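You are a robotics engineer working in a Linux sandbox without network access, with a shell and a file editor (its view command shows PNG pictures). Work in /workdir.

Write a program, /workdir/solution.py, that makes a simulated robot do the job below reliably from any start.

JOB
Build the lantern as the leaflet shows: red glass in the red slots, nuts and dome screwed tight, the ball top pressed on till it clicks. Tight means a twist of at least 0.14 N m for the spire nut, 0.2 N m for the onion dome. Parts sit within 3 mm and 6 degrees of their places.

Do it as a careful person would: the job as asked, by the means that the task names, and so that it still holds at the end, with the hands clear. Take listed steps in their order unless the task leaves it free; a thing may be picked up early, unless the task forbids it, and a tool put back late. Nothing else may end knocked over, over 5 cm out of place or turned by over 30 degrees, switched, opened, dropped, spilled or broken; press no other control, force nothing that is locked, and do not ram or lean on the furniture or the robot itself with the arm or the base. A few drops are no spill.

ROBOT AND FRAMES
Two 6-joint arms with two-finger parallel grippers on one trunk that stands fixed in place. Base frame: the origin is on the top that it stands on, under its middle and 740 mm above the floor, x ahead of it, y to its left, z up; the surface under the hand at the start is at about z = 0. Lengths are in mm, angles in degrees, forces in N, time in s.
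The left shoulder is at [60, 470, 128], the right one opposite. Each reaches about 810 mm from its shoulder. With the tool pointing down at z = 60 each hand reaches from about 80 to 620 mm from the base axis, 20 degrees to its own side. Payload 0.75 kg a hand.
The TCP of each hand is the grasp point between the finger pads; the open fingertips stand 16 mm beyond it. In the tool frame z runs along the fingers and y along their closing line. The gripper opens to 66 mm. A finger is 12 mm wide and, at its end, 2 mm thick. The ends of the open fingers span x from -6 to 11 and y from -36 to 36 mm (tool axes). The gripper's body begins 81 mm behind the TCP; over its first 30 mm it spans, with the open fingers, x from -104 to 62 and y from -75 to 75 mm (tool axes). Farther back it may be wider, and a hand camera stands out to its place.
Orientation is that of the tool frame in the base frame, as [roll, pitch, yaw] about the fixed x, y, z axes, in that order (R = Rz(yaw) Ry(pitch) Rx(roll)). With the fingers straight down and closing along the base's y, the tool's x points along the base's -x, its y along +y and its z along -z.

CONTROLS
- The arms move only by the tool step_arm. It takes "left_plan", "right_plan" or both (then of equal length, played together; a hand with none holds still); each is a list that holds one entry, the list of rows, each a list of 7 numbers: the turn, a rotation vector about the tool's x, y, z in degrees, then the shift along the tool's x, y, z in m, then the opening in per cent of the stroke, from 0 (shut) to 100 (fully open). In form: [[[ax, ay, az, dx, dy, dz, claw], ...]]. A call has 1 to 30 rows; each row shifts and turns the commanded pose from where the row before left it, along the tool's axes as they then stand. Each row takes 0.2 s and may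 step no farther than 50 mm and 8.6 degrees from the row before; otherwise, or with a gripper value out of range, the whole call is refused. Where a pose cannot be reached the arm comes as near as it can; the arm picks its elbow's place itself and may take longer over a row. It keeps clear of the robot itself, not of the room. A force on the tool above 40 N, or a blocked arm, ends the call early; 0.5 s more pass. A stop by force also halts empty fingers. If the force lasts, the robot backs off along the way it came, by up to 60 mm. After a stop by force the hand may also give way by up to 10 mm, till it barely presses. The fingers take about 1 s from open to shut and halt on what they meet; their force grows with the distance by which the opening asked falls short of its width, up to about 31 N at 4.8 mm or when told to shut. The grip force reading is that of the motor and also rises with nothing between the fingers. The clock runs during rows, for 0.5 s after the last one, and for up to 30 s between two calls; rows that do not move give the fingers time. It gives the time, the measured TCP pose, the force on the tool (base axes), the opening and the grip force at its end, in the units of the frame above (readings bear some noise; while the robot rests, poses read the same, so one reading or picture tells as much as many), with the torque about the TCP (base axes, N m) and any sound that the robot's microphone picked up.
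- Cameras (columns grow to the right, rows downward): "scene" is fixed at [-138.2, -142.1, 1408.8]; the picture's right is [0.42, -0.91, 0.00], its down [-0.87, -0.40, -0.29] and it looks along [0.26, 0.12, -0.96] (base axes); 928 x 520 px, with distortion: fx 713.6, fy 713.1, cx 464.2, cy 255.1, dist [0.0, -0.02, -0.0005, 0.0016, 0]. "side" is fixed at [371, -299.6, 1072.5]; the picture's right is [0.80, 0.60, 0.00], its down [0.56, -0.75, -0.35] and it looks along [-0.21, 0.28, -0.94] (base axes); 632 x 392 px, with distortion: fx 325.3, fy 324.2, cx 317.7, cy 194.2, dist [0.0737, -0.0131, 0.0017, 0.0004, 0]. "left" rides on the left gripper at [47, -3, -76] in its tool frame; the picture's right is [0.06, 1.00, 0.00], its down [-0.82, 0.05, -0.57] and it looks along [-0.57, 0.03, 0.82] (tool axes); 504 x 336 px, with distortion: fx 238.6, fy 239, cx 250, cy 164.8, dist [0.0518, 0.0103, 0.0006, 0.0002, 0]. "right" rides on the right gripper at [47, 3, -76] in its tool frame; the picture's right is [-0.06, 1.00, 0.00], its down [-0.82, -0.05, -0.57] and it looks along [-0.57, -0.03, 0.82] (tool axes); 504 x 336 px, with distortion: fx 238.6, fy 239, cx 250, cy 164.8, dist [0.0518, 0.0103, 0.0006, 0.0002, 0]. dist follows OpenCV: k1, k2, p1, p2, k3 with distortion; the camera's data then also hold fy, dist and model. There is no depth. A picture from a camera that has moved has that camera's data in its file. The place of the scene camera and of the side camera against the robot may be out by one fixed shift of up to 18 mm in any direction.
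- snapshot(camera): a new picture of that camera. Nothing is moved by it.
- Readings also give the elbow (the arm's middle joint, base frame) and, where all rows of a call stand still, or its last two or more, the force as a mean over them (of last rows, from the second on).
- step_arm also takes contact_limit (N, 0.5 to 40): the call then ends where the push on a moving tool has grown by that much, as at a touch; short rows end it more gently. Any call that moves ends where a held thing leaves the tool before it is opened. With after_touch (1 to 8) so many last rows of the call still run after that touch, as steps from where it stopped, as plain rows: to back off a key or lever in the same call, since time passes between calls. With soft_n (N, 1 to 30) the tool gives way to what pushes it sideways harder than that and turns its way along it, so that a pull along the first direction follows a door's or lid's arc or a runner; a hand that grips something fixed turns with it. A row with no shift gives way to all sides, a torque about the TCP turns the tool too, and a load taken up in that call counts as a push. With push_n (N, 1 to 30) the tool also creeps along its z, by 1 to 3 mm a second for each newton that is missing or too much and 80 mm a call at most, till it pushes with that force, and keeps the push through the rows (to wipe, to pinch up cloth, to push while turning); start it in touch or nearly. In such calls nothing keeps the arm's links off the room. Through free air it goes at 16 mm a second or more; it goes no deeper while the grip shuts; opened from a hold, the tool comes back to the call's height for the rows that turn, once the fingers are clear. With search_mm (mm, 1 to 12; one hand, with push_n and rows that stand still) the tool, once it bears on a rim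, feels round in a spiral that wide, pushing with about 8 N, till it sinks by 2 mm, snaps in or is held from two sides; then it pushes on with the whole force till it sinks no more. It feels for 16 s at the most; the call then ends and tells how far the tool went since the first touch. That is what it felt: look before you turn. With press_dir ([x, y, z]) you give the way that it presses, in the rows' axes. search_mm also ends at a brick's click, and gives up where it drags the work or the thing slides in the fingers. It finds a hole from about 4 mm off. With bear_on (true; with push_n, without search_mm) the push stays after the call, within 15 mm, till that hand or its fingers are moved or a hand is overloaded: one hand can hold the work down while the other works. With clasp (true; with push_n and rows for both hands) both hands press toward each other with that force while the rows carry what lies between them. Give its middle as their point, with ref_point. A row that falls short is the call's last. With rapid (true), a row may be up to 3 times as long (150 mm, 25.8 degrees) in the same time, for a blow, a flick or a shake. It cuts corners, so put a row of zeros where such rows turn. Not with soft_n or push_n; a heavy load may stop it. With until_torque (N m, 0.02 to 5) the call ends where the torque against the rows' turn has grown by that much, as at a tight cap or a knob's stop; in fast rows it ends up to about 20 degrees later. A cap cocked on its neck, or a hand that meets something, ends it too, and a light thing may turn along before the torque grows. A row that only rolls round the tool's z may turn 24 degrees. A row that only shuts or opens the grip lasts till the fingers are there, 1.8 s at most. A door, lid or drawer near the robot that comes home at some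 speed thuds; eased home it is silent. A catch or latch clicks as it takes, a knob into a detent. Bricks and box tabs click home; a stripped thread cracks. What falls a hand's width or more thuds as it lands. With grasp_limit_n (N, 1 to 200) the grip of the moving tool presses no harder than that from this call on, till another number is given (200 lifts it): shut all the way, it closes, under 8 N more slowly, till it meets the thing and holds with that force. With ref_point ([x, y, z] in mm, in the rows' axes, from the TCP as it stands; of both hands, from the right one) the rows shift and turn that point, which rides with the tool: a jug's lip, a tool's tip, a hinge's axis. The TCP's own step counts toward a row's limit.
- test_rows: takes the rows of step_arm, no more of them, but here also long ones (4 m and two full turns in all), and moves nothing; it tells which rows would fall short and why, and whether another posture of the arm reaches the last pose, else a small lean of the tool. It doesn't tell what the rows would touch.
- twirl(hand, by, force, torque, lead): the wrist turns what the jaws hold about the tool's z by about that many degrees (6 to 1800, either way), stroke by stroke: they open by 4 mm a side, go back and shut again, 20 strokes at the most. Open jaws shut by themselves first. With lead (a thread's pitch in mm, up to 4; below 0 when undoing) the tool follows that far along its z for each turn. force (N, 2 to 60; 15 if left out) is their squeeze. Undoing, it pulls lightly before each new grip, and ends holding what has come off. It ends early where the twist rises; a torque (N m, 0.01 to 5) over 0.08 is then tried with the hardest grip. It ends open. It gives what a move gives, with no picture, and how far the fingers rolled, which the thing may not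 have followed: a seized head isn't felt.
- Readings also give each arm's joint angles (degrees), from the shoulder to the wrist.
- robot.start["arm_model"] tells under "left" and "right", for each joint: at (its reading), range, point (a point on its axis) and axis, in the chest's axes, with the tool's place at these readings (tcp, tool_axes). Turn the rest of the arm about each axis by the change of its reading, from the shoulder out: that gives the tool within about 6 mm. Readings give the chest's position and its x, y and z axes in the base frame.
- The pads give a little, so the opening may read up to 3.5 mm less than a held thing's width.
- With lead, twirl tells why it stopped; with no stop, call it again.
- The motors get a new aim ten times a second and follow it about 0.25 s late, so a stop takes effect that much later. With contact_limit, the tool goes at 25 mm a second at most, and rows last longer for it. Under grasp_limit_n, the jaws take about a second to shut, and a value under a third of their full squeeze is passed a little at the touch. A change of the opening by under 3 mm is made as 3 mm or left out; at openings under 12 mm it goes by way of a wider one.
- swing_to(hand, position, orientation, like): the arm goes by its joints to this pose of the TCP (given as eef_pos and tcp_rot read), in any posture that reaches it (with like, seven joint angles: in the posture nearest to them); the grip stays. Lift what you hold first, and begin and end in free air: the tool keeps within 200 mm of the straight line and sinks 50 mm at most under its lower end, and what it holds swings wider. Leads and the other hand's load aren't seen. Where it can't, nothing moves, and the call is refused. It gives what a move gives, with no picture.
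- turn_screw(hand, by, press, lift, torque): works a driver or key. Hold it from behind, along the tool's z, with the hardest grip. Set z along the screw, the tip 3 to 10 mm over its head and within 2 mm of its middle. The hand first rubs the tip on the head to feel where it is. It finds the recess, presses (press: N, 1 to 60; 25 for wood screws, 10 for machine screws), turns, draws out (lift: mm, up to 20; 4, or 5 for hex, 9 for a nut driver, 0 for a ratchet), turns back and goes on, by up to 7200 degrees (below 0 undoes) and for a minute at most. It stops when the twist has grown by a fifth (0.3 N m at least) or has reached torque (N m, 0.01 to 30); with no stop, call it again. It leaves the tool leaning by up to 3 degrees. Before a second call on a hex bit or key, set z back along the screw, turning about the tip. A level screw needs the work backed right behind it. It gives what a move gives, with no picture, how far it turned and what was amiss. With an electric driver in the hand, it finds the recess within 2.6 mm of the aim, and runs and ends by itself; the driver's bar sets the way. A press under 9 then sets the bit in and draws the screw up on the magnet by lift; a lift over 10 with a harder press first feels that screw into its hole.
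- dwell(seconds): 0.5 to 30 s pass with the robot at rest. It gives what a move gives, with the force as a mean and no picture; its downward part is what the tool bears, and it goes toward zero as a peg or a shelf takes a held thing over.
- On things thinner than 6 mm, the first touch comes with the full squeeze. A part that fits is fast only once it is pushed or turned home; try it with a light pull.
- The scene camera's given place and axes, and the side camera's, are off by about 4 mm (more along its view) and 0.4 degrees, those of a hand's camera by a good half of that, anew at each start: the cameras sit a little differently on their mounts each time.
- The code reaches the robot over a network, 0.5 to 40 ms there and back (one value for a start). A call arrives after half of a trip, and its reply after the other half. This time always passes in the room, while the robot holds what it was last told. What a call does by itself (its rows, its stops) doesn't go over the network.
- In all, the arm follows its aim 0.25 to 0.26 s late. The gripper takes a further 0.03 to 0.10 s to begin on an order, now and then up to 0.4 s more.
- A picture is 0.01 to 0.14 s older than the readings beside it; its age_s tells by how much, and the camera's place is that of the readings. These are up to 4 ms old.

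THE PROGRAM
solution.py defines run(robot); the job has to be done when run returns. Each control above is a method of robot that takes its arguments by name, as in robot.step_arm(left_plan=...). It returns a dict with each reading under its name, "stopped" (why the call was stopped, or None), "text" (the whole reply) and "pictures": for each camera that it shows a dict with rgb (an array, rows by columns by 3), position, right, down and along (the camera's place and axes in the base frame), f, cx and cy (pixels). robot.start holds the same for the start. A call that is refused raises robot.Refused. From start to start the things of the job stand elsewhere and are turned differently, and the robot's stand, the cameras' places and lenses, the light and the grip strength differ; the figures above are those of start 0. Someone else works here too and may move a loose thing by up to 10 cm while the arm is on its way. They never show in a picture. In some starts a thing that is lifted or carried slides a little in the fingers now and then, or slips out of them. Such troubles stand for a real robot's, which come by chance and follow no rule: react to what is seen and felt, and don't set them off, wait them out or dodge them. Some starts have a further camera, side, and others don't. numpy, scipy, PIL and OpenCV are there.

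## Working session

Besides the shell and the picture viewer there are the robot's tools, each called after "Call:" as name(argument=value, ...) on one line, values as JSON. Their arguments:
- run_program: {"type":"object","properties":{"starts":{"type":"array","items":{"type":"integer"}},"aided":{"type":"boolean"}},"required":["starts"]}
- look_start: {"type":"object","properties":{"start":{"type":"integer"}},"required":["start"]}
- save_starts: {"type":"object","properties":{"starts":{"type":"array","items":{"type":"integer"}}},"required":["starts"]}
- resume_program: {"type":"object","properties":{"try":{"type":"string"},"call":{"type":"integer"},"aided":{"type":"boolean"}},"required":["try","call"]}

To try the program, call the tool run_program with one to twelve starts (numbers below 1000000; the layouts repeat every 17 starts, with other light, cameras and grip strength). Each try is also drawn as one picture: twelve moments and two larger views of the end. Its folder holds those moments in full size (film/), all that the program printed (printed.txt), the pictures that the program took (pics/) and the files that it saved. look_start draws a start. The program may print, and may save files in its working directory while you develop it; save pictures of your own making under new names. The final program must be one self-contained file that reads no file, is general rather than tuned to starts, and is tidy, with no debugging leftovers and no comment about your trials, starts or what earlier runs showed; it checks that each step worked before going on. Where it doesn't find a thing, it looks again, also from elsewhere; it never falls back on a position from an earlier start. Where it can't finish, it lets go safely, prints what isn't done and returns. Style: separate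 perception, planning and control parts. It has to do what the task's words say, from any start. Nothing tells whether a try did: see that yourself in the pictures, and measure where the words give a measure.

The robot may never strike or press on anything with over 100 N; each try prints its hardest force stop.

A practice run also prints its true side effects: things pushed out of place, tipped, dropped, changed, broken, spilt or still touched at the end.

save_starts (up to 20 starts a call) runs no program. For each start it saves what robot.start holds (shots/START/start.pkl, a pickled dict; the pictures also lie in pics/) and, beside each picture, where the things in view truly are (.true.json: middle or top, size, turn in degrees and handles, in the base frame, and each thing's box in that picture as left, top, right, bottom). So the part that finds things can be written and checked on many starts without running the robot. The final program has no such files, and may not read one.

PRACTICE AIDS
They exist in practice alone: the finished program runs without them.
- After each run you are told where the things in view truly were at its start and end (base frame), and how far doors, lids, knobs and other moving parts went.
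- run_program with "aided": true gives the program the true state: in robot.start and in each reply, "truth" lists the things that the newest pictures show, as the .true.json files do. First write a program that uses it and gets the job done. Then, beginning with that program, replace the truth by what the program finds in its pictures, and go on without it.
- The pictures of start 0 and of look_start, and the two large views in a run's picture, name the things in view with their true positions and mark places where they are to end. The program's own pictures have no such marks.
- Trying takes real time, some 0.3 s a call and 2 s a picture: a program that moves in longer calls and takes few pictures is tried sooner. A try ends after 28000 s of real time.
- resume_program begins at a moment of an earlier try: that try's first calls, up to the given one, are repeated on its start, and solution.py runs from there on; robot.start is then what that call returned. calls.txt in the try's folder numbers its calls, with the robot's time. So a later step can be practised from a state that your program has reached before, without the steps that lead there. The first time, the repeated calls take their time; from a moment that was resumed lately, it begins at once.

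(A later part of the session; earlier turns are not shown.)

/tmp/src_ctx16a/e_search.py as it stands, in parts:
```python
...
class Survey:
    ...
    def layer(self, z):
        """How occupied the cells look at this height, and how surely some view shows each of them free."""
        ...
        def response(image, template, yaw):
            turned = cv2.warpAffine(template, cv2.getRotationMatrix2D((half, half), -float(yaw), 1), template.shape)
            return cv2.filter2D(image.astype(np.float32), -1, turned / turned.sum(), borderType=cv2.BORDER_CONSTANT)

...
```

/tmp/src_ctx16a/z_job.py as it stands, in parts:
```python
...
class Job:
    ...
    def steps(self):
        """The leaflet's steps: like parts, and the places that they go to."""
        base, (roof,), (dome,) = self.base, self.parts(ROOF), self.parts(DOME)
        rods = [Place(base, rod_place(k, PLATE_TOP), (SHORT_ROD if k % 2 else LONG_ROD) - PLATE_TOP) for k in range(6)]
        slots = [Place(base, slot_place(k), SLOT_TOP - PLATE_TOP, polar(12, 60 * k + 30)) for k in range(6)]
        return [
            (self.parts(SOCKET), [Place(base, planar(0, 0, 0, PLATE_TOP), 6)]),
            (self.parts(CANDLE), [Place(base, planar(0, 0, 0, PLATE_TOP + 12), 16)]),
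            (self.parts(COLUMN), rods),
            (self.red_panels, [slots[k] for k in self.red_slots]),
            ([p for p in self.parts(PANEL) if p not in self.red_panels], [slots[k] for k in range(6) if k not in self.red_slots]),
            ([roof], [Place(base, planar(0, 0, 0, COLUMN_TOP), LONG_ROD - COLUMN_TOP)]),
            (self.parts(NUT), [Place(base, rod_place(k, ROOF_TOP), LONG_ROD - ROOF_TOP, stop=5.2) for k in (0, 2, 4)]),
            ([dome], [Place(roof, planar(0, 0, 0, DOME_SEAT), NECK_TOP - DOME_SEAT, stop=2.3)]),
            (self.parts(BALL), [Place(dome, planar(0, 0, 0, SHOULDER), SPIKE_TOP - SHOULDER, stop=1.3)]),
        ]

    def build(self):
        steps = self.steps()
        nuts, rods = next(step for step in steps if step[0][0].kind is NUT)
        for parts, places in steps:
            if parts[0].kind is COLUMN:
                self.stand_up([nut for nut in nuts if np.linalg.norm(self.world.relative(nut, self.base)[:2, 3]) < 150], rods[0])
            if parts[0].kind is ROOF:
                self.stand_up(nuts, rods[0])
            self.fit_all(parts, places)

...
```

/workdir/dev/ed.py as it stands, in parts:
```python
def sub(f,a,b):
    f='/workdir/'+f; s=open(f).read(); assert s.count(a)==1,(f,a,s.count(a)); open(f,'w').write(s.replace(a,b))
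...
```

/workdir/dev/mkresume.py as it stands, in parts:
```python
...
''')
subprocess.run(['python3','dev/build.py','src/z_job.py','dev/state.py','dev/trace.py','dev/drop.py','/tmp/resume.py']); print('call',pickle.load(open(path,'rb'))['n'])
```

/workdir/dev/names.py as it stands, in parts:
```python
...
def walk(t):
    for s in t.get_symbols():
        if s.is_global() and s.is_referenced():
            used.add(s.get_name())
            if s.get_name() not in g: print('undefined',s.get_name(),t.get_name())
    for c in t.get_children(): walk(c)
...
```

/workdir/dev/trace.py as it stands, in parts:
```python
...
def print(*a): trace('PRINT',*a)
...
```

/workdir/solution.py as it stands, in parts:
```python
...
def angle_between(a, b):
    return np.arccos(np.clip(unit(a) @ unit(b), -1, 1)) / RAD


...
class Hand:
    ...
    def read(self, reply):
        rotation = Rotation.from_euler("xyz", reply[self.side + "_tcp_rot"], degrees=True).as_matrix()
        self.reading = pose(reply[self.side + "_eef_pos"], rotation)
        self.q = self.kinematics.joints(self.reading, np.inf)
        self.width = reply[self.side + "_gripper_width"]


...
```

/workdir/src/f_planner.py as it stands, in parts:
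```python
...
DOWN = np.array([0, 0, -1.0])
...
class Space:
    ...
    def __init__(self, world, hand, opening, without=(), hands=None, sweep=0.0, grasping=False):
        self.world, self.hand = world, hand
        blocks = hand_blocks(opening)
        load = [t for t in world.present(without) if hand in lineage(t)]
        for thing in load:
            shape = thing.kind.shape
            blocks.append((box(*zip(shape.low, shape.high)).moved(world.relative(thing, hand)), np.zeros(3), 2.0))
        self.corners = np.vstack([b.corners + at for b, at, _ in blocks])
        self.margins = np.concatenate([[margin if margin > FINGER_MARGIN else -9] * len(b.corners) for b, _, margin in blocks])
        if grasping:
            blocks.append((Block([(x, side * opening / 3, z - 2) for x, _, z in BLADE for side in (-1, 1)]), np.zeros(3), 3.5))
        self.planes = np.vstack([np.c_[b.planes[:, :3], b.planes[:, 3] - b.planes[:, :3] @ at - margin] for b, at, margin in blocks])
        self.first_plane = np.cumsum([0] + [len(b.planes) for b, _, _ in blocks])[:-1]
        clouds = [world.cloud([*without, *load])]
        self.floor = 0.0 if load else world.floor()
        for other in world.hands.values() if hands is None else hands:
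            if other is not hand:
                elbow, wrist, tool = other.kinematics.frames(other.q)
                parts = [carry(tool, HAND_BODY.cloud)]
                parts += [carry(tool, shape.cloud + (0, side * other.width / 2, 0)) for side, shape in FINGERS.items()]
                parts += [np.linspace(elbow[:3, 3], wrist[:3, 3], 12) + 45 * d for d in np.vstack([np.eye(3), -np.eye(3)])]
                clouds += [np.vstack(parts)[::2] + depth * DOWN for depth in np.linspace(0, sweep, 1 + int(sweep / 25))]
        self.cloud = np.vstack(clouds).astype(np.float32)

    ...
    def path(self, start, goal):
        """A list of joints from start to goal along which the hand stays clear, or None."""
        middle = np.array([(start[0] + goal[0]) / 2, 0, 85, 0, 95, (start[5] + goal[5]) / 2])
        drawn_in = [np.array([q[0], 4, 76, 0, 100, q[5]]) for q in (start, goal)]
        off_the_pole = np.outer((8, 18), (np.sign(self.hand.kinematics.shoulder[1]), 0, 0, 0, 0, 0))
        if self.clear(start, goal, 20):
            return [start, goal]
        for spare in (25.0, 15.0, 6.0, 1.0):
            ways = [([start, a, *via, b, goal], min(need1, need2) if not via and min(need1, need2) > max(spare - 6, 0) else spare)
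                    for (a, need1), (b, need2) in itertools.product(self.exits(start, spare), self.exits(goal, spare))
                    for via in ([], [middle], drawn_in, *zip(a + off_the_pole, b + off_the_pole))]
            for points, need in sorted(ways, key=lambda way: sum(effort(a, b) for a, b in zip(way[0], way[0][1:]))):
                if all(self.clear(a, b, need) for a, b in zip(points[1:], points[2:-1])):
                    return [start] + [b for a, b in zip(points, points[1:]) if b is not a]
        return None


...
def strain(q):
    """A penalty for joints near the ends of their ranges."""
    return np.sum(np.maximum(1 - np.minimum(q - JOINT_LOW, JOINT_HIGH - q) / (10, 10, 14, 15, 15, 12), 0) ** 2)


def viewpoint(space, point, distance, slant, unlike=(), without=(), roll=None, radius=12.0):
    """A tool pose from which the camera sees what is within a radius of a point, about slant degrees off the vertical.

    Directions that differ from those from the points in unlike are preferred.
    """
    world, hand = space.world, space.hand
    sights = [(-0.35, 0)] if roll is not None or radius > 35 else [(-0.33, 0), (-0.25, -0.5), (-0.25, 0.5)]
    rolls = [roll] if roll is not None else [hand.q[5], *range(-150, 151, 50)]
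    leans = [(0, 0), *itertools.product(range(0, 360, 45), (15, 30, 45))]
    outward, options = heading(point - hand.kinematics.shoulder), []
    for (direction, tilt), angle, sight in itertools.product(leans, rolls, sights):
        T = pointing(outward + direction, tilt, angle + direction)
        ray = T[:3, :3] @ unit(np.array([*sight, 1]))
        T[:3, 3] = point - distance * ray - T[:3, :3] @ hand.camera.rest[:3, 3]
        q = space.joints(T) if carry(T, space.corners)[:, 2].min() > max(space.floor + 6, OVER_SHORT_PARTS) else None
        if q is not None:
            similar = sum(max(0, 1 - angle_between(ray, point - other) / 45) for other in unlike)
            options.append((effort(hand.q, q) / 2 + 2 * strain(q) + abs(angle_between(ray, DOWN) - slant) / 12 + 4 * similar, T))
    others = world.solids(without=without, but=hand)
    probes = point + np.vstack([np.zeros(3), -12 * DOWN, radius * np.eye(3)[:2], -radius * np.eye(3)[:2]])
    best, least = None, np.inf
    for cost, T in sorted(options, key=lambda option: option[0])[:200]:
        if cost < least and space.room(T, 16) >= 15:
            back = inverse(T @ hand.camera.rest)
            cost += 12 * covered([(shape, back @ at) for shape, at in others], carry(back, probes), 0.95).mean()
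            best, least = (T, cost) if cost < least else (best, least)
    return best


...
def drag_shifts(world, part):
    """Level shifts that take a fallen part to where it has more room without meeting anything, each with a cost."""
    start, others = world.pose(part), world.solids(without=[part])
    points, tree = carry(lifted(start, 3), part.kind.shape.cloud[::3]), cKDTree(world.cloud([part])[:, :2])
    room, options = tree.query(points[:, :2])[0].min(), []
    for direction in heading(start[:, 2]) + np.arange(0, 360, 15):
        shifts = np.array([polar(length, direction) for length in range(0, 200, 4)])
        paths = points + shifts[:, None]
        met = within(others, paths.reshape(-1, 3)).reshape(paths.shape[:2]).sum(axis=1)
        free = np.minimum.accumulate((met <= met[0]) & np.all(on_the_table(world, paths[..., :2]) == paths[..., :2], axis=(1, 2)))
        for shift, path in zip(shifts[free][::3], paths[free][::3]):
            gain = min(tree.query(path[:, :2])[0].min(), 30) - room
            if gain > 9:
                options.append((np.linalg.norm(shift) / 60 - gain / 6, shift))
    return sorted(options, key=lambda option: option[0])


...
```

```bash
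cd /workdir; cat src/e_search.py
```

```text
# ======================================================================================
# Perception: searching the table, and telling colours and holes
# ======================================================================================

TABLE_AREA = np.array([(-20.0, -560.0), (780.0, 550.0)])


def is_big(shape):
    return shape.radius > 80


def resting_poses(kind):
    """The ways in which a thing can rest on the table: its pose over the origin, and the yaws that differ."""
    step = np.clip(400 / kind.shape.radius, 2, 15)
    yaws = np.arange(-20, 21, 2) if kind is LEAFLET else np.arange(0, kind.period or 1, step)
    poses = [(np.eye(4), yaws)]
    for height, angle in kind.lying:
        lying = pose((0, 0, height)) @ turn(1, angle) @ turn(2, 90 * (kind is PANEL)) @ pose(-kind.shape.centre)
        poses.append((lying, np.arange(0, 360, 15)))
    return poses


class Survey:
    """Maps of where some views show something other than the table and the things known on it."""

    def __init__(self, world, views, area, cell):
        self.cell, self.layers = cell, {}
        self.grid = np.dstack(np.meshgrid(*[np.arange(low, high, cell) for low, high in np.transpose(area)]))
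        self.sources = []
        for view in views:
            picture = view.picture
            pixels = np.dstack(np.meshgrid(np.arange(1, picture.width, 3), np.arange(1, picture.height, 3)))
            hidden = covered(world.in_view(view), picture.rays(pixels), 2000, -2).reshape(pixels.shape[:2])
            hidden = cv2.resize(hidden.astype(np.float32), (picture.width, picture.height)) > 0.2
            seen = ~hidden & ~picture.robot
            self.sources.append((picture, inverse(world.pose(view.hand.camera, view)),
                                 (255 * np.dstack([(1 - picture.table) * seen, seen])).astype(np.uint8)))

    def layer(self, z):
        """How occupied the cells look at this height, and how surely some view shows each of them free."""
        if z not in self.layers:
            points = np.c_[self.grid.reshape(-1, 2), np.full(self.grid[..., 0].size, z)]
            total, free = np.zeros(self.grid.shape, np.float32), np.zeros(self.grid.shape[:2], np.float32)
            for picture, back, evidence in self.sources:
                local = carry(back, points)
                pixels = np.where(local[:, 2:] > 30, np.clip(picture.project(local), -9, 2000), -9)
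                found = sample(evidence, pixels.reshape(self.grid.shape)) / np.float32(255)
                total += found
                free = np.maximum(free, found[..., 1] - found[..., 0])
            self.layers[z] = total[..., 0] / np.maximum(total[..., 1], 1) * (1 - free / 2), np.where(total[..., 1] < 0.5, 0.6, free)
        return self.layers[z]

    def search(self, shape, rest, yaws):
        """For each cell, the best score of the shape resting there, and the yaw that gives it."""
        cloud = carry(rest, shape.cloud)
        slack = 7 if is_big(shape) else 3
        half = int((np.linalg.norm(cloud[:, :2], axis=1).max() + slack + 9) / self.cell) + 1
        flat = np.dstack(np.meshgrid(*[np.arange(-half, half + 1) * self.cell] * 2))
        heights = [3.0] if is_big(shape) else [float(round(share * cloud[:, 2].max())) for share in (0.1, 0.35, 0.6, 0.85)]
        sections = [shape.contains(carry(inverse(rest), np.c_[flat.reshape(-1, 2), np.full(flat[..., 0].size, z)]))
                    .reshape(flat.shape[:2]).astype(np.float32) for z in heights]
        gap = cv2.distanceTransform((sum(sections) == 0).astype(np.uint8), cv2.DIST_L2, 5) * self.cell
        ring = ((gap > slack) & (gap < slack + 8)).astype(np.float32)
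        weights = np.sqrt([section.sum() for section in sections])

        def response(image, template, yaw):
            turned = cv2.warpAffine(template, cv2.getRotationMatrix2D((half, half), -float(yaw), 1), template.shape)
            return cv2.filter2D(image.astype(np.float32), -1, turned / turned.sum(), borderType=cv2.BORDER_CONSTANT)

        scores = np.array([sum(w * response(self.layer(z)[0], section, yaw) for z, section, w in zip(heights, sections, weights) if w)
                           * response(self.layer(heights[0])[1], ring, yaw) for yaw in yaws]) / weights.sum()
        return scores.max(axis=0), yaws[scores.argmax(axis=0)]

    def candidates(self, kind, shape, count=1, around=None):
        """The best places for a thing, as pairs of score and pose, for each way of resting."""
        found = []
        for rest, yaws in resting_poses(kind):
            scores, best_yaws = self.search(shape, rest, yaws)
            if around is not None:
                scores *= np.linalg.norm(self.grid - around[:2], axis=2) < 25
            for _ in range(count):
                cell = np.unravel_index(scores.argmax(), scores.shape)
                found.append((scores[cell], planar(*self.grid[cell], best_yaws[cell]) @ rest))
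                scores[np.linalg.norm(self.grid - self.grid[cell], axis=2) < 0.8 * shape.radius + 10] = 0
        return sorted(found, key=lambda pair: -pair[0])

    def patches(self):
        """The middles of the small occupied patches, each with a score for how well it stands alone."""
        occupied, free = self.layer(8.0)
        mask = cv2.morphologyEx((occupied > 0.5).astype(np.uint8), cv2.MORPH_OPEN, np.ones((3, 3)))
        count, labels = cv2.connectedComponents(mask)
        found = []
        for patch in (labels == k for k in range(1, count)):
            size = patch.sum() * self.cell ** 2
            if 70 < size < 9000:
                gap = cv2.distanceTransform((~patch).astype(np.uint8), cv2.DIST_L2, 5) * self.cell
                alone = np.where(mask, 0, free)[(gap > 3) & (gap < 12)].mean()
                found.append((occupied[patch].mean() * alone * min(size / 150, 1), np.r_[self.grid[patch].mean(axis=0), 10]))
        return found


class Hunt:
    """A search for a long part that may lie or lean anyhow, by what some views show beside the known things.

    The part counts as a ribbon along its axis: a panel's is flat, a column's faces the camera.
    A guess is a row of its middle, its axis and its direction across.
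    """

    INSIDE = np.array(list(itertools.product(np.linspace(-0.9, 0.9, 7), (-0.7, 0, 0.7))))
    SIDES = np.array([[(u, side) for u in np.linspace(-0.9, 0.9, 7)] for side in (-1, 1)])
    ENDS = np.array([[(end, v) for v in (-0.7, 0, 0.7)] for end in (-1, 1)])

    def __init__(self, world, views, kind, area):
        self.kind, self.area, self.rng = kind, np.array(area), np.random.default_rng(0)
        self.half = np.array([kind.shape.centre[2], kind.shape.high[0] if kind is PANEL else 6.5])
        self.survey, self.sources = Survey(world, views, area, 4), []
        self.solids = world.solids()
        table = on_the_table(world, TABLE_AREA)
        for view, (picture, back, evidence) in zip(views, self.survey.sources):
            eye = inverse(back)[:3, 3]
            rays = picture.rays(np.dstack(np.meshgrid(np.arange(picture.width), np.arange(picture.height)))) @ back[:3, :3]
            ground = eye[:2] + rays[:, :2] * eye[2] / np.maximum(-rays[:, 2:], 1e-3)
            on_table = np.all((ground > table[0]) & (ground < table[1]), axis=1).reshape(evidence.shape[:2])
            stuff = ((2.0 * evidence[..., 0] - evidence[..., 1]) * on_table / 255).astype(np.float32)
            self.sources.append((picture, back, eye, stuff, self.new_edges(picture, world.in_view(view))))

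    @staticmethod
    def new_edges(picture, known):
        """The picture's edge map without the edges of the known shapes, for several blurs."""
        mask = np.zeros((picture.height, picture.width), np.float32)
        for k, (shape, T) in enumerate(known):
            x, y = Outline(picture, shape, T, known[:k] + known[k + 1:], 2.0).pixels.round().astype(int).T
            mask[y, x] = 1
        edges = picture.edge_map()[..., :2] * (1 - cv2.dilate(mask, np.ones((5, 5))))[..., None]
        return {blur: cv2.GaussianBlur(edges, (0, 0), blur) * np.float32(np.hypot(1, blur)) for blur in (1.0, 2.0, 4.0)}

    def is_inside(self, guesses):
        """Which of the guesses have their axis run through a known solid."""
        points = (guesses[:, :1] + np.linspace(-0.8, 0.8, 5)[:, None] * self.half[0] * guesses[:, 1:2]).reshape(-1, 3)
        return within(self.solids, points).reshape(len(guesses), -1).sum(axis=1) > 1

    def scores(self, guesses, blur):
        """The area, in mm^2, of unexplained stuff less that of bare table under each guess, and a bonus for its edges."""
        total = np.zeros(len(guesses))
        for picture, back, eye, stuff, edges in self.sources:
            sight = unit(guesses[:, 0] - eye)
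            spans = guesses[:, 1:] * self.half[:, None]
            if self.kind is COLUMN:
                spans[:, 1] = self.half[1] * unit(np.cross(guesses[:, 1], sight))

            def pixels(points):
                local = carry(back, guesses[:, :1] + points.reshape(-1, 2) @ spans).reshape(-1, 3)
                return np.clip(picture.project(local), -9, 2000).reshape(len(guesses), -1, 2)

            area = 4 * np.abs(np.sum(np.cross(spans[:, 0], spans[:, 1]) * sight, axis=1))
            total += area * sample(stuff, pixels(self.INSIDE)).mean(axis=1)
            for lines, span in ((self.SIDES, spans[:, 0]), (self.ENDS, spans[:, 1])):
                at = pixels(lines)
                found = sample(edges[blur], at).reshape(len(guesses), 2, -1, 2).mean(axis=2)
                tx, ty = np.moveaxis(unit(np.diff(at.reshape(len(guesses), 2, -1, 2)[:, :, [0, -1]], axis=2)[:, :, 0]), 2, 0)
                support = found[..., 0] * (ty * ty - tx * tx) - found[..., 1] * 2 * tx * ty
                total += 10 * np.linalg.norm(np.cross(span, sight), axis=1) * (support - 0.15).sum(axis=1)
        return np.where(self.is_inside(guesses), np.minimum(total, 0), total)

    def rested(self, guesses):
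        """The guesses with true axes, raised out of the table."""
        axes = unit(guesses[:, 1])
        across = unit(np.cross(np.cross(axes, guesses[:, 2]), axes))
        drop = np.abs(np.c_[axes[:, 2], across[:, 2] if self.kind is PANEL else np.hypot(*axes[:, :2].T)]) @ self.half
        return np.stack([np.c_[guesses[:, 0, :2], np.maximum(guesses[:, 0, 2], drop + 1.2)], axes, across], axis=1)

    def first_guesses(self, count):
        """Guesses through the cells that look occupied; half of them lie nearly flat."""
        heights, cells = np.array([3.0, 15, 30, 55, 80]), self.survey.grid.reshape(-1, 2)
        weights = np.concatenate([self.survey.layer(z)[0].ravel() for z in heights]).astype(float) ** 3 + 1e-3
        layer, cell = np.divmod(self.rng.choice(len(weights), count, p=weights / weights.sum()), len(cells))
        directions = self.rng.standard_normal((count, 2, 3))
        directions[::2, :, 2] *= 0.15
        guesses = self.rested(np.concatenate([np.c_[cells[cell], heights[layer]][:, None], directions], axis=1))
        guesses[:, 0] += np.einsum("ij,ijk->ik", self.rng.uniform(-1, 1, (count, 2)) * self.half, guesses[:, 1:])
        return self.rested(guesses)

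    def candidates(self):
        """Pairs of score and pose, the best first. Each of the better guesses is bred on by itself."""
        if not self.sources:
            return []
        guesses = self.first_guesses(20000)
        guesses = guesses[np.argsort(-self.scores(guesses, 4.0))[:96]]
        for step, blur, keep in ((9, 4.0, 96), (7, 4.0, 64), (6, 4.0, 48), (4, 2.0, 32), (3, 2.0, 32), (3, 2.0, 24),
                                 (2, 2.0, 16), (2, 1.0, 16), (1.4, 1.0, 12), (1, 1.0, 12), (0.7, 1.0, 12), (0.5, 1.0, 12)):
            brood = np.repeat(guesses[:keep, None], 4000 // keep, axis=1)
            brood[:, 1:] += step * self.rng.standard_normal(brood[:, 1:].shape) / np.r_[1.5, self.half][:, None]
            brood = self.rested(brood.reshape(-1, 3, 3))
            scores = self.scores(brood, blur).reshape(keep, -1)
            order = np.argsort(-scores.max(axis=1))
            guesses = brood.reshape(keep, -1, 3, 3)[order, scores.argmax(axis=1)[order]]
        found = []
        for score, (middle, axis, across) in zip(np.sort(-scores.max(axis=1)), guesses):
            across = across if self.kind is PANEL else unit(np.cross(np.cross(axis, (0, 1e-6, 1)), axis))
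            axis = axis if axis[2] > 0 else -axis
            T = pose(middle - self.half[0] * axis, np.array([across, np.cross(axis, across), axis]).T)
            if all(np.linalg.norm(middle - other[1]) > 6 or abs(axis @ other[2][:3, 2]) < 0.98 for other in found):
                found.append((-score / len(self.sources), middle, T))
        return [(score, T) for score, _, T in found]


def laid_flat(kind, T):
    """The pose of a long part that lies flat on the table, if T is near to one; else None."""
    spans = itertools.product((-22, 22) if kind is PANEL else (0,), (0,), (0, kind.shape.high[2]))
    if carry(T, list(spans))[:, 2].max() > kind.shape.high[1] + 5:
        return None
    x, y, _ = carry(T, kind.shape.centre)
    return planar(x, y, heading(T[:, 2])) @ resting_poses(kind)[1][0]


def table_edges(world, views):
    """How far the table top reaches ahead and to the right, where walls may stand, and to the left."""
    survey = Survey(world, views, ((150, -760), (860, 700)), 4)
    xs, ys = survey.grid[0, :, 0], survey.grid[:, 0, 1]
    free = survey.layer(0.0)[1] > 0.8
    along = xs[free[(ys > -500) & (ys < -250)].mean(axis=0) > 0.3]
    across = ys[free[:, (xs > 250) & (xs < 600)].mean(axis=1) > 0.3]
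    return along.max(initial=world.far_wall), across.min(initial=world.right_wall), across.max(initial=world.left_edge)


def on_the_table(world, area):
    return np.clip(area, (TABLE_AREA[0, 0], world.right_wall + 15), (world.far_wall - 15, world.left_edge - 15))


def overlap(world, view, shape, T, without=()):
    """How well a shape's silhouette at T agrees with what isn't table in a view, from 0 to 1; None if it's hidden."""
    picture, local = view.picture, inverse(world.pose(view.hand.camera, view)) @ T
    points = carry(local, shape.cloud)
    pixels = picture.project(points[points[:, 2] > 30])
    pixels = pixels[picture.inside(pixels)]
    if len(pixels) < 0.4 * len(points):
        return None
    halo = 8 * picture.focal[0] / np.linalg.norm(carry(local, shape.centre))
    step = max(1.0, np.ptp(pixels, axis=0).max() / 110)
    window = np.dstack(np.meshgrid(*[np.arange(low - halo, high + halo, step)
                                     for low, high in zip(pixels.min(axis=0), pixels.max(axis=0))]))
    rays, size = picture.rays(window), window.shape[:2]
    body = covered([(shape, local)], rays, 2000).reshape(size)
    seen = picture.inside(window, 0) & ~covered(world.in_view(view, without), rays, 2000, -2).reshape(size)
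    if np.sum(body & seen) < 0.4 * body.sum() + 10:
        return None
    near = cv2.distanceTransform((~body).astype(np.uint8), cv2.DIST_L2, 5) * step < halo
    best = 0.0
    for shift in itertools.product((-1.2, 0, 1.2), repeat=2):
        stuff = (1 - sample(picture.table, window + np.multiply(shift, step))) * seen
        best = max(best, np.sum(stuff * body) / (np.sum(body & seen) + np.sum(stuff * (near & ~body))))
    return best


def likeness(world, views, kind, T):
    """How well a thing, fitted near T, explains the views: its overlap plus the match of its edges; and its pose."""
    trial, scores = world.copy(), []
    thing = trial.add(kind)
    trial.put(thing, None, T, level_spread(T, 2, 10))
    for view in views:
        fit = trial.fit(view, thing)
        if fit:
            trial.absorb(view, thing, fit)
        share = overlap(trial, view, kind.shape, trial.pose(thing), [thing])
        scores += [] if share is None else [share + (fit.match if fit else 0)]
    return np.mean(scores or 0), trial.pose(thing)


def guesses_near(world, views, point, kinds):
    """Which kinds, each with a handicap, the views may show near a point: triples of likeness, pose and kind, the best first."""
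    guesses, survey = [], Survey(world, views, (point[:2] - 85, point[:2] + 85), 1.0)
    for kind, handicap in kinds.items():
        poses = [T for _, T in survey.candidates(kind, kind.shape, around=point)]
        poses += [T @ end_for_end(kind) for T in poses if kind is CANDLE and not is_upright(T)]
        fitted = [likeness(world, views, kind, T) for T in poses
                  if any((overlap(world, view, kind.shape, T) or 0) > 0.5 for view in views)]
        guesses += [(score - handicap, T, kind) for score, T in fitted]
    trace("identify", point, [(k.name, round(s, 2), round(T[2, 2])) for s, T, k in sorted(guesses, key=lambda o: -o[0])[:3]])
    return sorted(guesses, key=lambda guess: -guess[0])


def redness(world, views, thing, points):
    """The mean redness of those points of a thing that the views show."""
    values = [np.zeros(1)]
    for view in views:
        local = carry(world.relative(thing, view.hand.camera, view), points)
        pixels = view.picture.project(local)
        seen = (local[:, 2] > 30) & view.picture.inside(pixels) & ~covered(world.in_view(view, [thing]), local, 0.98)
        values.append(sample(view.picture.colours()[1], np.clip(pixels, -9, 2000)[None])[0][seen])
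    return np.concatenate(values).mean()


def red_slots(world, views, base):
    """The three red slots: those of odd or those of even number."""
    walls = list(itertools.product(np.arange(-15, 16, 5), (-3, 3), (6, 10)))
    even, odd = [redness(world, views, base, np.vstack([carry(slot_place(k), walls) for k in range(first, 6, 2)]))
                 for first in (0, 1)]
    trace("slots", even, odd)
    return [0, 2, 4] if even > odd else [1, 3, 5]


def red_panels(world, views, panels):
    """The three reddest panels."""
    face = list(itertools.product(np.arange(-10, 11, 5), (0,), np.arange(30, 76, 5)))
    trace("panels", np.array([redness(world, views, panel, face) for panel in panels]))
    return sorted(panels, key=lambda panel: -redness(world, views, panel, face))[:3]


def sixth_turn_gain(world, views, thing):
    """How much better the base or the roof matches the views when it is turned by a sixth of a turn."""
    gain, tight = 0.0, np.diag([0.5, 0.5, 0.5, 0.2, 0.2, 0.3]) ** 2
    for view in views:
        T, others = world.relative(thing, view.hand.camera, view), world.in_view(view, [thing])
        fits = [refine(view.picture, thing.kind.shape, T @ turn(2, angle), tight, others, np.zeros(6)) for angle in (0, 60)]
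        gain += fits[1].match - fits[0].match if all(fits) else 0
    return gain
```

```bash
cd /workdir; export OMP_NUM_THREADS=1 OPENBLAS_NUM_THREADS=1; cp solution.py /tmp/clean_before.py; python3 - <<'E'
exec(open('/workdir/dev/ed.py').read())
sub('src/e_search.py','''            self.layers[z] = total[..., 0] / np.maximum(total[..., 1], 1) * (1 - free / 2), np.where(total[..., 1] < 0.5, 0.6, free)
''','''            self.layers[z] = (total[..., 0] / np.maximum(total[..., 1], 1) * (1 - free / 2),
                              np.where(total[..., 1] < 0.5, 0.6, free))
''')
sub('src/e_search.py','''sum(w * response(self.layer(z)[0], section, yaw) for z, section, w in zip(heights, sections, weights) if w)
''','''sum(w * response(self.layer(z)[0], section, yaw)
                               for z, section, w in zip(heights, sections, weights) if w)
''')
sub('src/e_search.py','"""Which kinds, each with a handicap, the views may show near a point: triples of likeness, pose and kind, the best first."""','"""What the views may show near a point, of some kinds with their handicaps: likeness, pose and kind, the best first."""')
sub('src/f_planner.py','''b.planes[:, :3] @ at - margin] for b, at, margin in blocks])''','''b.planes[:, :3] @ at - margin]
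                                 for b, at, margin in blocks])''')
sub('src/f_planner.py','''[([start, a, *via, b, goal], min(need1, need2) if not via''','''[([start, a, *via, b, goal],
                     min(need1, need2) if not via''')
sub('src/f_planner.py','''+ 2 * strain(q) + abs(angle_between(ray, DOWN) - slant) / 12 + 4 * similar, T))''','''+ 2 * strain(q) + abs(angle_between(ray, DOWN) - slant) / 12
                            + 4 * similar, T))''')
sub('src/f_planner.py','''accumulate((met <= met[0]) & np.all(''','''accumulate((met <= met[0])
                                     & np.all(''')
sub('src/z_job.py','''self.red_panels], [slots[k] for k in range(6) if''','''self.red_panels],
             [slots[k] for k in range(6) if''')
sub('src/z_job.py','''< 150], rods[0])''','''< 150],
                              rods[0])''')
E
python3 dev/final.py; python3 - <<'E'
import ast
def strip(t):
    for n in ast.walk(t):
        if isinstance(n,(ast.FunctionDef,ast.ClassDef,ast.Module)) and n.body and isinstance(n.body[0],ast.Expr) and isinstance(getattr(n.body[0],'value',None),ast.Constant): n.body=n.body[1:]
    return ast.dump(t)
print(strip(ast.parse(open('/tmp/clean_before.py').read()))==strip(ast.parse(open('/workdir/solution.py').read())))
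E
sed -n 30,200p src/f_planner.py
```

```text
2814 lines; longest 127 False
True
    """The room that one hand, with this opening and with what it holds, has among the things.

    hands are those that count, if not both as they stand; with a sweep, they are free to go down by that much.
    A hand that is grasping needs the gap between its fingers free, too.
    """

    def __init__(self, world, hand, opening, without=(), hands=None, sweep=0.0, grasping=False):
        self.world, self.hand = world, hand
        blocks = hand_blocks(opening)
        load = [t for t in world.present(without) if hand in lineage(t)]
        for thing in load:
            shape = thing.kind.shape
            blocks.append((box(*zip(shape.low, shape.high)).moved(world.relative(thing, hand)), np.zeros(3), 2.0))
        self.corners = np.vstack([b.corners + at for b, at, _ in blocks])
        self.margins = np.concatenate([[margin if margin > FINGER_MARGIN else -9] * len(b.corners) for b, _, margin in blocks])
        if grasping:
            blocks.append((Block([(x, side * opening / 3, z - 2) for x, _, z in BLADE for side in (-1, 1)]), np.zeros(3), 3.5))
        self.planes = np.vstack([np.c_[b.planes[:, :3], b.planes[:, 3] - b.planes[:, :3] @ at - margin]
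                                 for b, at, margin in blocks])
        self.first_plane = np.cumsum([0] + [len(b.planes) for b, _, _ in blocks])[:-1]
        clouds = [world.cloud([*without, *load])]
        self.floor = 0.0 if load else world.floor()
        for other in world.hands.values() if hands is None else hands:
            if other is not hand:
                elbow, wrist, tool = other.kinematics.frames(other.q)
                parts = [carry(tool, HAND_BODY.cloud)]
                parts += [carry(tool, shape.cloud + (0, side * other.width / 2, 0)) for side, shape in FINGERS.items()]
                parts += [np.linspace(elbow[:3, 3], wrist[:3, 3], 12) + 45 * d for d in np.vstack([np.eye(3), -np.eye(3)])]
                clouds += [np.vstack(parts)[::2] + depth * DOWN for depth in np.linspace(0, sweep, 1 + int(sweep / 25))]
        self.cloud = np.vstack(clouds).astype(np.float32)

    def joints(self, T):
        q = self.hand.kinematics.joints(T)
        if q is not None:
            reading = q - self.world.joint_errors(self.hand, q)
            clear_of_wall = self.hand.kinematics.elbow_back(q)[1] > self.world.right_wall + 45
            if clear_of_wall and np.all((reading > JOINT_LOW) & (reading < JOINT_HIGH)):
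                return q
        return None

    def room(self, T, enough=30.0):
        """The spare clearance with the tool at T, up to enough; negative where it collides or can't reach."""
        q = self.joints(T)
        if q is None:
            return -np.inf
        elbow, wrist = [frame[:3, 3] for frame in self.hand.kinematics.frames(q)[:2]]
        corners = carry(T, self.corners)
        spare = min(enough, np.min(corners[:, 2] - self.margins) - self.floor,
                    corners[:, 1].min() - self.world.right_wall - 5, self.world.far_wall - 5 - corners[:, 0].max())
        if corners[:, 2].min() < -0.5:
            spare = min(spare, -1.0)
        if spare < min(enough - 1, 0):
            return spare
        reach = max(enough, 0) + BODY_MARGIN
        near = self.cloud[self.cloud[:, 2] > corners[:, 2].min() - reach]
        local = (near - T[:3, 3]) @ T[:3, :3]
        local = local[np.all((local > self.corners.min(axis=0) - reach) & (local < self.corners.max(axis=0) + reach), axis=1)]
        if len(local):
            spare = min(spare, np.maximum.reduceat(self.planes[:, :3] @ local.T + self.planes[:, 3:], self.first_plane).min())
        high = near[near[:, 2] > min(wrist[2], elbow[2]) - 43 - reach] - wrist
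        if len(high):
            along = np.clip(high @ unit(elbow - wrist), 0, np.linalg.norm(elbow - wrist))
            spare = min(spare, np.linalg.norm(high - np.outer(along, unit(elbow - wrist)), axis=1).min() - 48)
        return spare

    def clear(self, a, b, spare):
        """Whether the straight way between two sets of joints keeps this clearance."""
        count = 2 + int(np.max(np.abs(b - a) * (9, 9, 8, 4, 4, 2)) / 14)
        shares = np.linspace(0, 1, count)[1:]
        return all(self.room(self.hand.kinematics.forward(a + share * (b - a)), spare + 1) >= spare
                   for share in sorted(shares, key=lambda s: abs(s - 0.5)))

    def exits(self, q, spare):
        """Joints higher up that are reached from q on a clear way; the tool leans or draws in where it is short of reach."""
        T = self.hand.kinematics.forward(q)
        inward = unit((self.hand.kinematics.shoulder - T[:3, 3]) * (1, 1, 0))
        here = self.room(T)
        need = min(spare, here - 1.5) if np.isfinite(here) else -np.inf
        found = [(q, need)]
        for height in (25, 50, 90, 140, 200):
            for lean, pull in ((0, 0), (7, 0), (14, 0), (0, 40), (22, 0), (22, 40), (0, 100), (22, 100), (22, 170)):
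                rotation = from_twist(np.r_[0, 0, 0, lean * np.cross(inward, DOWN)])[:3, :3] @ T[:3, :3]
                option = self.joints(pose(T[:3, 3] + pull * inward - height * DOWN, rotation))
                if option is not None and self.clear(q, option, need):
                    found.append((option, spare))
                    break
        trace_exits(spare, here, found)
        return found

    def path(self, start, goal):
        """A list of joints from start to goal along which the hand stays clear, or None."""
        middle = np.array([(start[0] + goal[0]) / 2, 0, 85, 0, 95, (start[5] + goal[5]) / 2])
        drawn_in = [np.array([q[0], 4, 76, 0, 100, q[5]]) for q in (start, goal)]
        off_the_pole = np.outer((8, 18), (np.sign(self.hand.kinematics.shoulder[1]), 0, 0, 0, 0, 0))
        if self.clear(start, goal, 20):
            return [start, goal]
        for spare in (25.0, 15.0, 6.0, 1.0):
            ways = [([start, a, *via, b, goal],
                     min(need1, need2) if not via and min(need1, need2) > max(spare - 6, 0) else spare)
                    for (a, need1), (b, need2) in itertools.product(self.exits(start, spare), self.exits(goal, spare))
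                    for via in ([], [middle], drawn_in, *zip(a + off_the_pole, b + off_the_pole))]
            for points, need in sorted(ways, key=lambda way: sum(effort(a, b) for a, b in zip(way[0], way[0][1:]))):
                if all(self.clear(a, b, need) for a, b in zip(points[1:], points[2:-1])):
                    return [start] + [b for a, b in zip(points, points[1:]) if b is not a]
        return None


def effort(a, b):
    """About how many seconds the way between two sets of joints takes."""
    return np.max(np.abs(b - a) / (22, 25, 25, 40, 40, 40))


def strain(q):
    """A penalty for joints near the ends of their ranges."""
    return np.sum(np.maximum(1 - np.minimum(q - JOINT_LOW, JOINT_HIGH - q) / (10, 10, 14, 15, 15, 12), 0) ** 2)


def viewpoint(space, point, distance, slant, unlike=(), without=(), roll=None, radius=12.0):
    """A tool pose from which the camera sees what is within a radius of a point, about slant degrees off the vertical.

    Directions that differ from those from the points in unlike are preferred.
    """
    world, hand = space.world, space.hand
    sights = [(-0.35, 0)] if roll is not None or radius > 35 else [(-0.33, 0), (-0.25, -0.5), (-0.25, 0.5)]
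    rolls = [roll] if roll is not None else [hand.q[5], *range(-150, 151, 50)]
    leans = [(0, 0), *itertools.product(range(0, 360, 45), (15, 30, 45))]
    outward, options = heading(point - hand.kinematics.shoulder), []
    for (direction, tilt), angle, sight in itertools.product(leans, rolls, sights):
        T = pointing(outward + direction, tilt, angle + direction)
        ray = T[:3, :3] @ unit(np.array([*sight, 1]))
        T[:3, 3] = point - distance * ray - T[:3, :3] @ hand.camera.rest[:3, 3]
        q = space.joints(T) if carry(T, space.corners)[:, 2].min() > max(space.floor + 6, OVER_SHORT_PARTS) else None
        if q is not None:
            similar = sum(max(0, 1 - angle_between(ray, point - other) / 45) for other in unlike)
            options.append((effort(hand.q, q) / 2 + 2 * strain(q) + abs(angle_between(ray, DOWN) - slant) / 12
                            + 4 * similar, T))
    others = world.solids(without=without, but=hand)
    probes = point + np.vstack([np.zeros(3), -12 * DOWN, radius * np.eye(3)[:2], -radius * np.eye(3)[:2]])
    best, least = None, np.inf
    for cost, T in sorted(options, key=lambda option: option[0])[:200]:
        if cost < least and space.room(T, 16) >= 15:
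            back = inverse(T @ hand.camera.rest)
            cost += 12 * covered([(shape, back @ at) for shape, at in others], carry(back, probes), 0.95).mean()
            best, least = (T, cost) if cost < least else (best, least)
    return best


class Place:
    """Where a part can sit: at a pose on a host, or on the table if that is None.

    entry is the height over it at which the part starts to be guided, and stop that from which it has to be screwed or
    pressed home. A part that can't come from straight above comes from aside, which is a shift in the host's axes.
    A place in the air has a holder: the hand that holds the part there, in the posture that it then has.
    """

    def __init__(self, host, rest, entry=0.0, aside=(0, 0, 0), stop=0.0, holder=None):
        self.host, self.rest, self.entry, self.aside, self.stop = host, rest, entry, np.array(aside, float), stop
        self.holder = holder

    def pose(self, world):
        return world.pose(self.host) @ self.rest

    def way(self, world):
        """The shifts from the seat by which a part leaves it."""
        aside, up = world.pose(self.host)[:3, :3] @ self.aside, -DOWN
        if self.aside.any():
            return [(self.entry + 8) * up, aside + (self.entry + 10) * up, 2 * aside + (self.entry + 35) * up]
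        return [(self.entry + 25) * up]


def is_upright(T):
```

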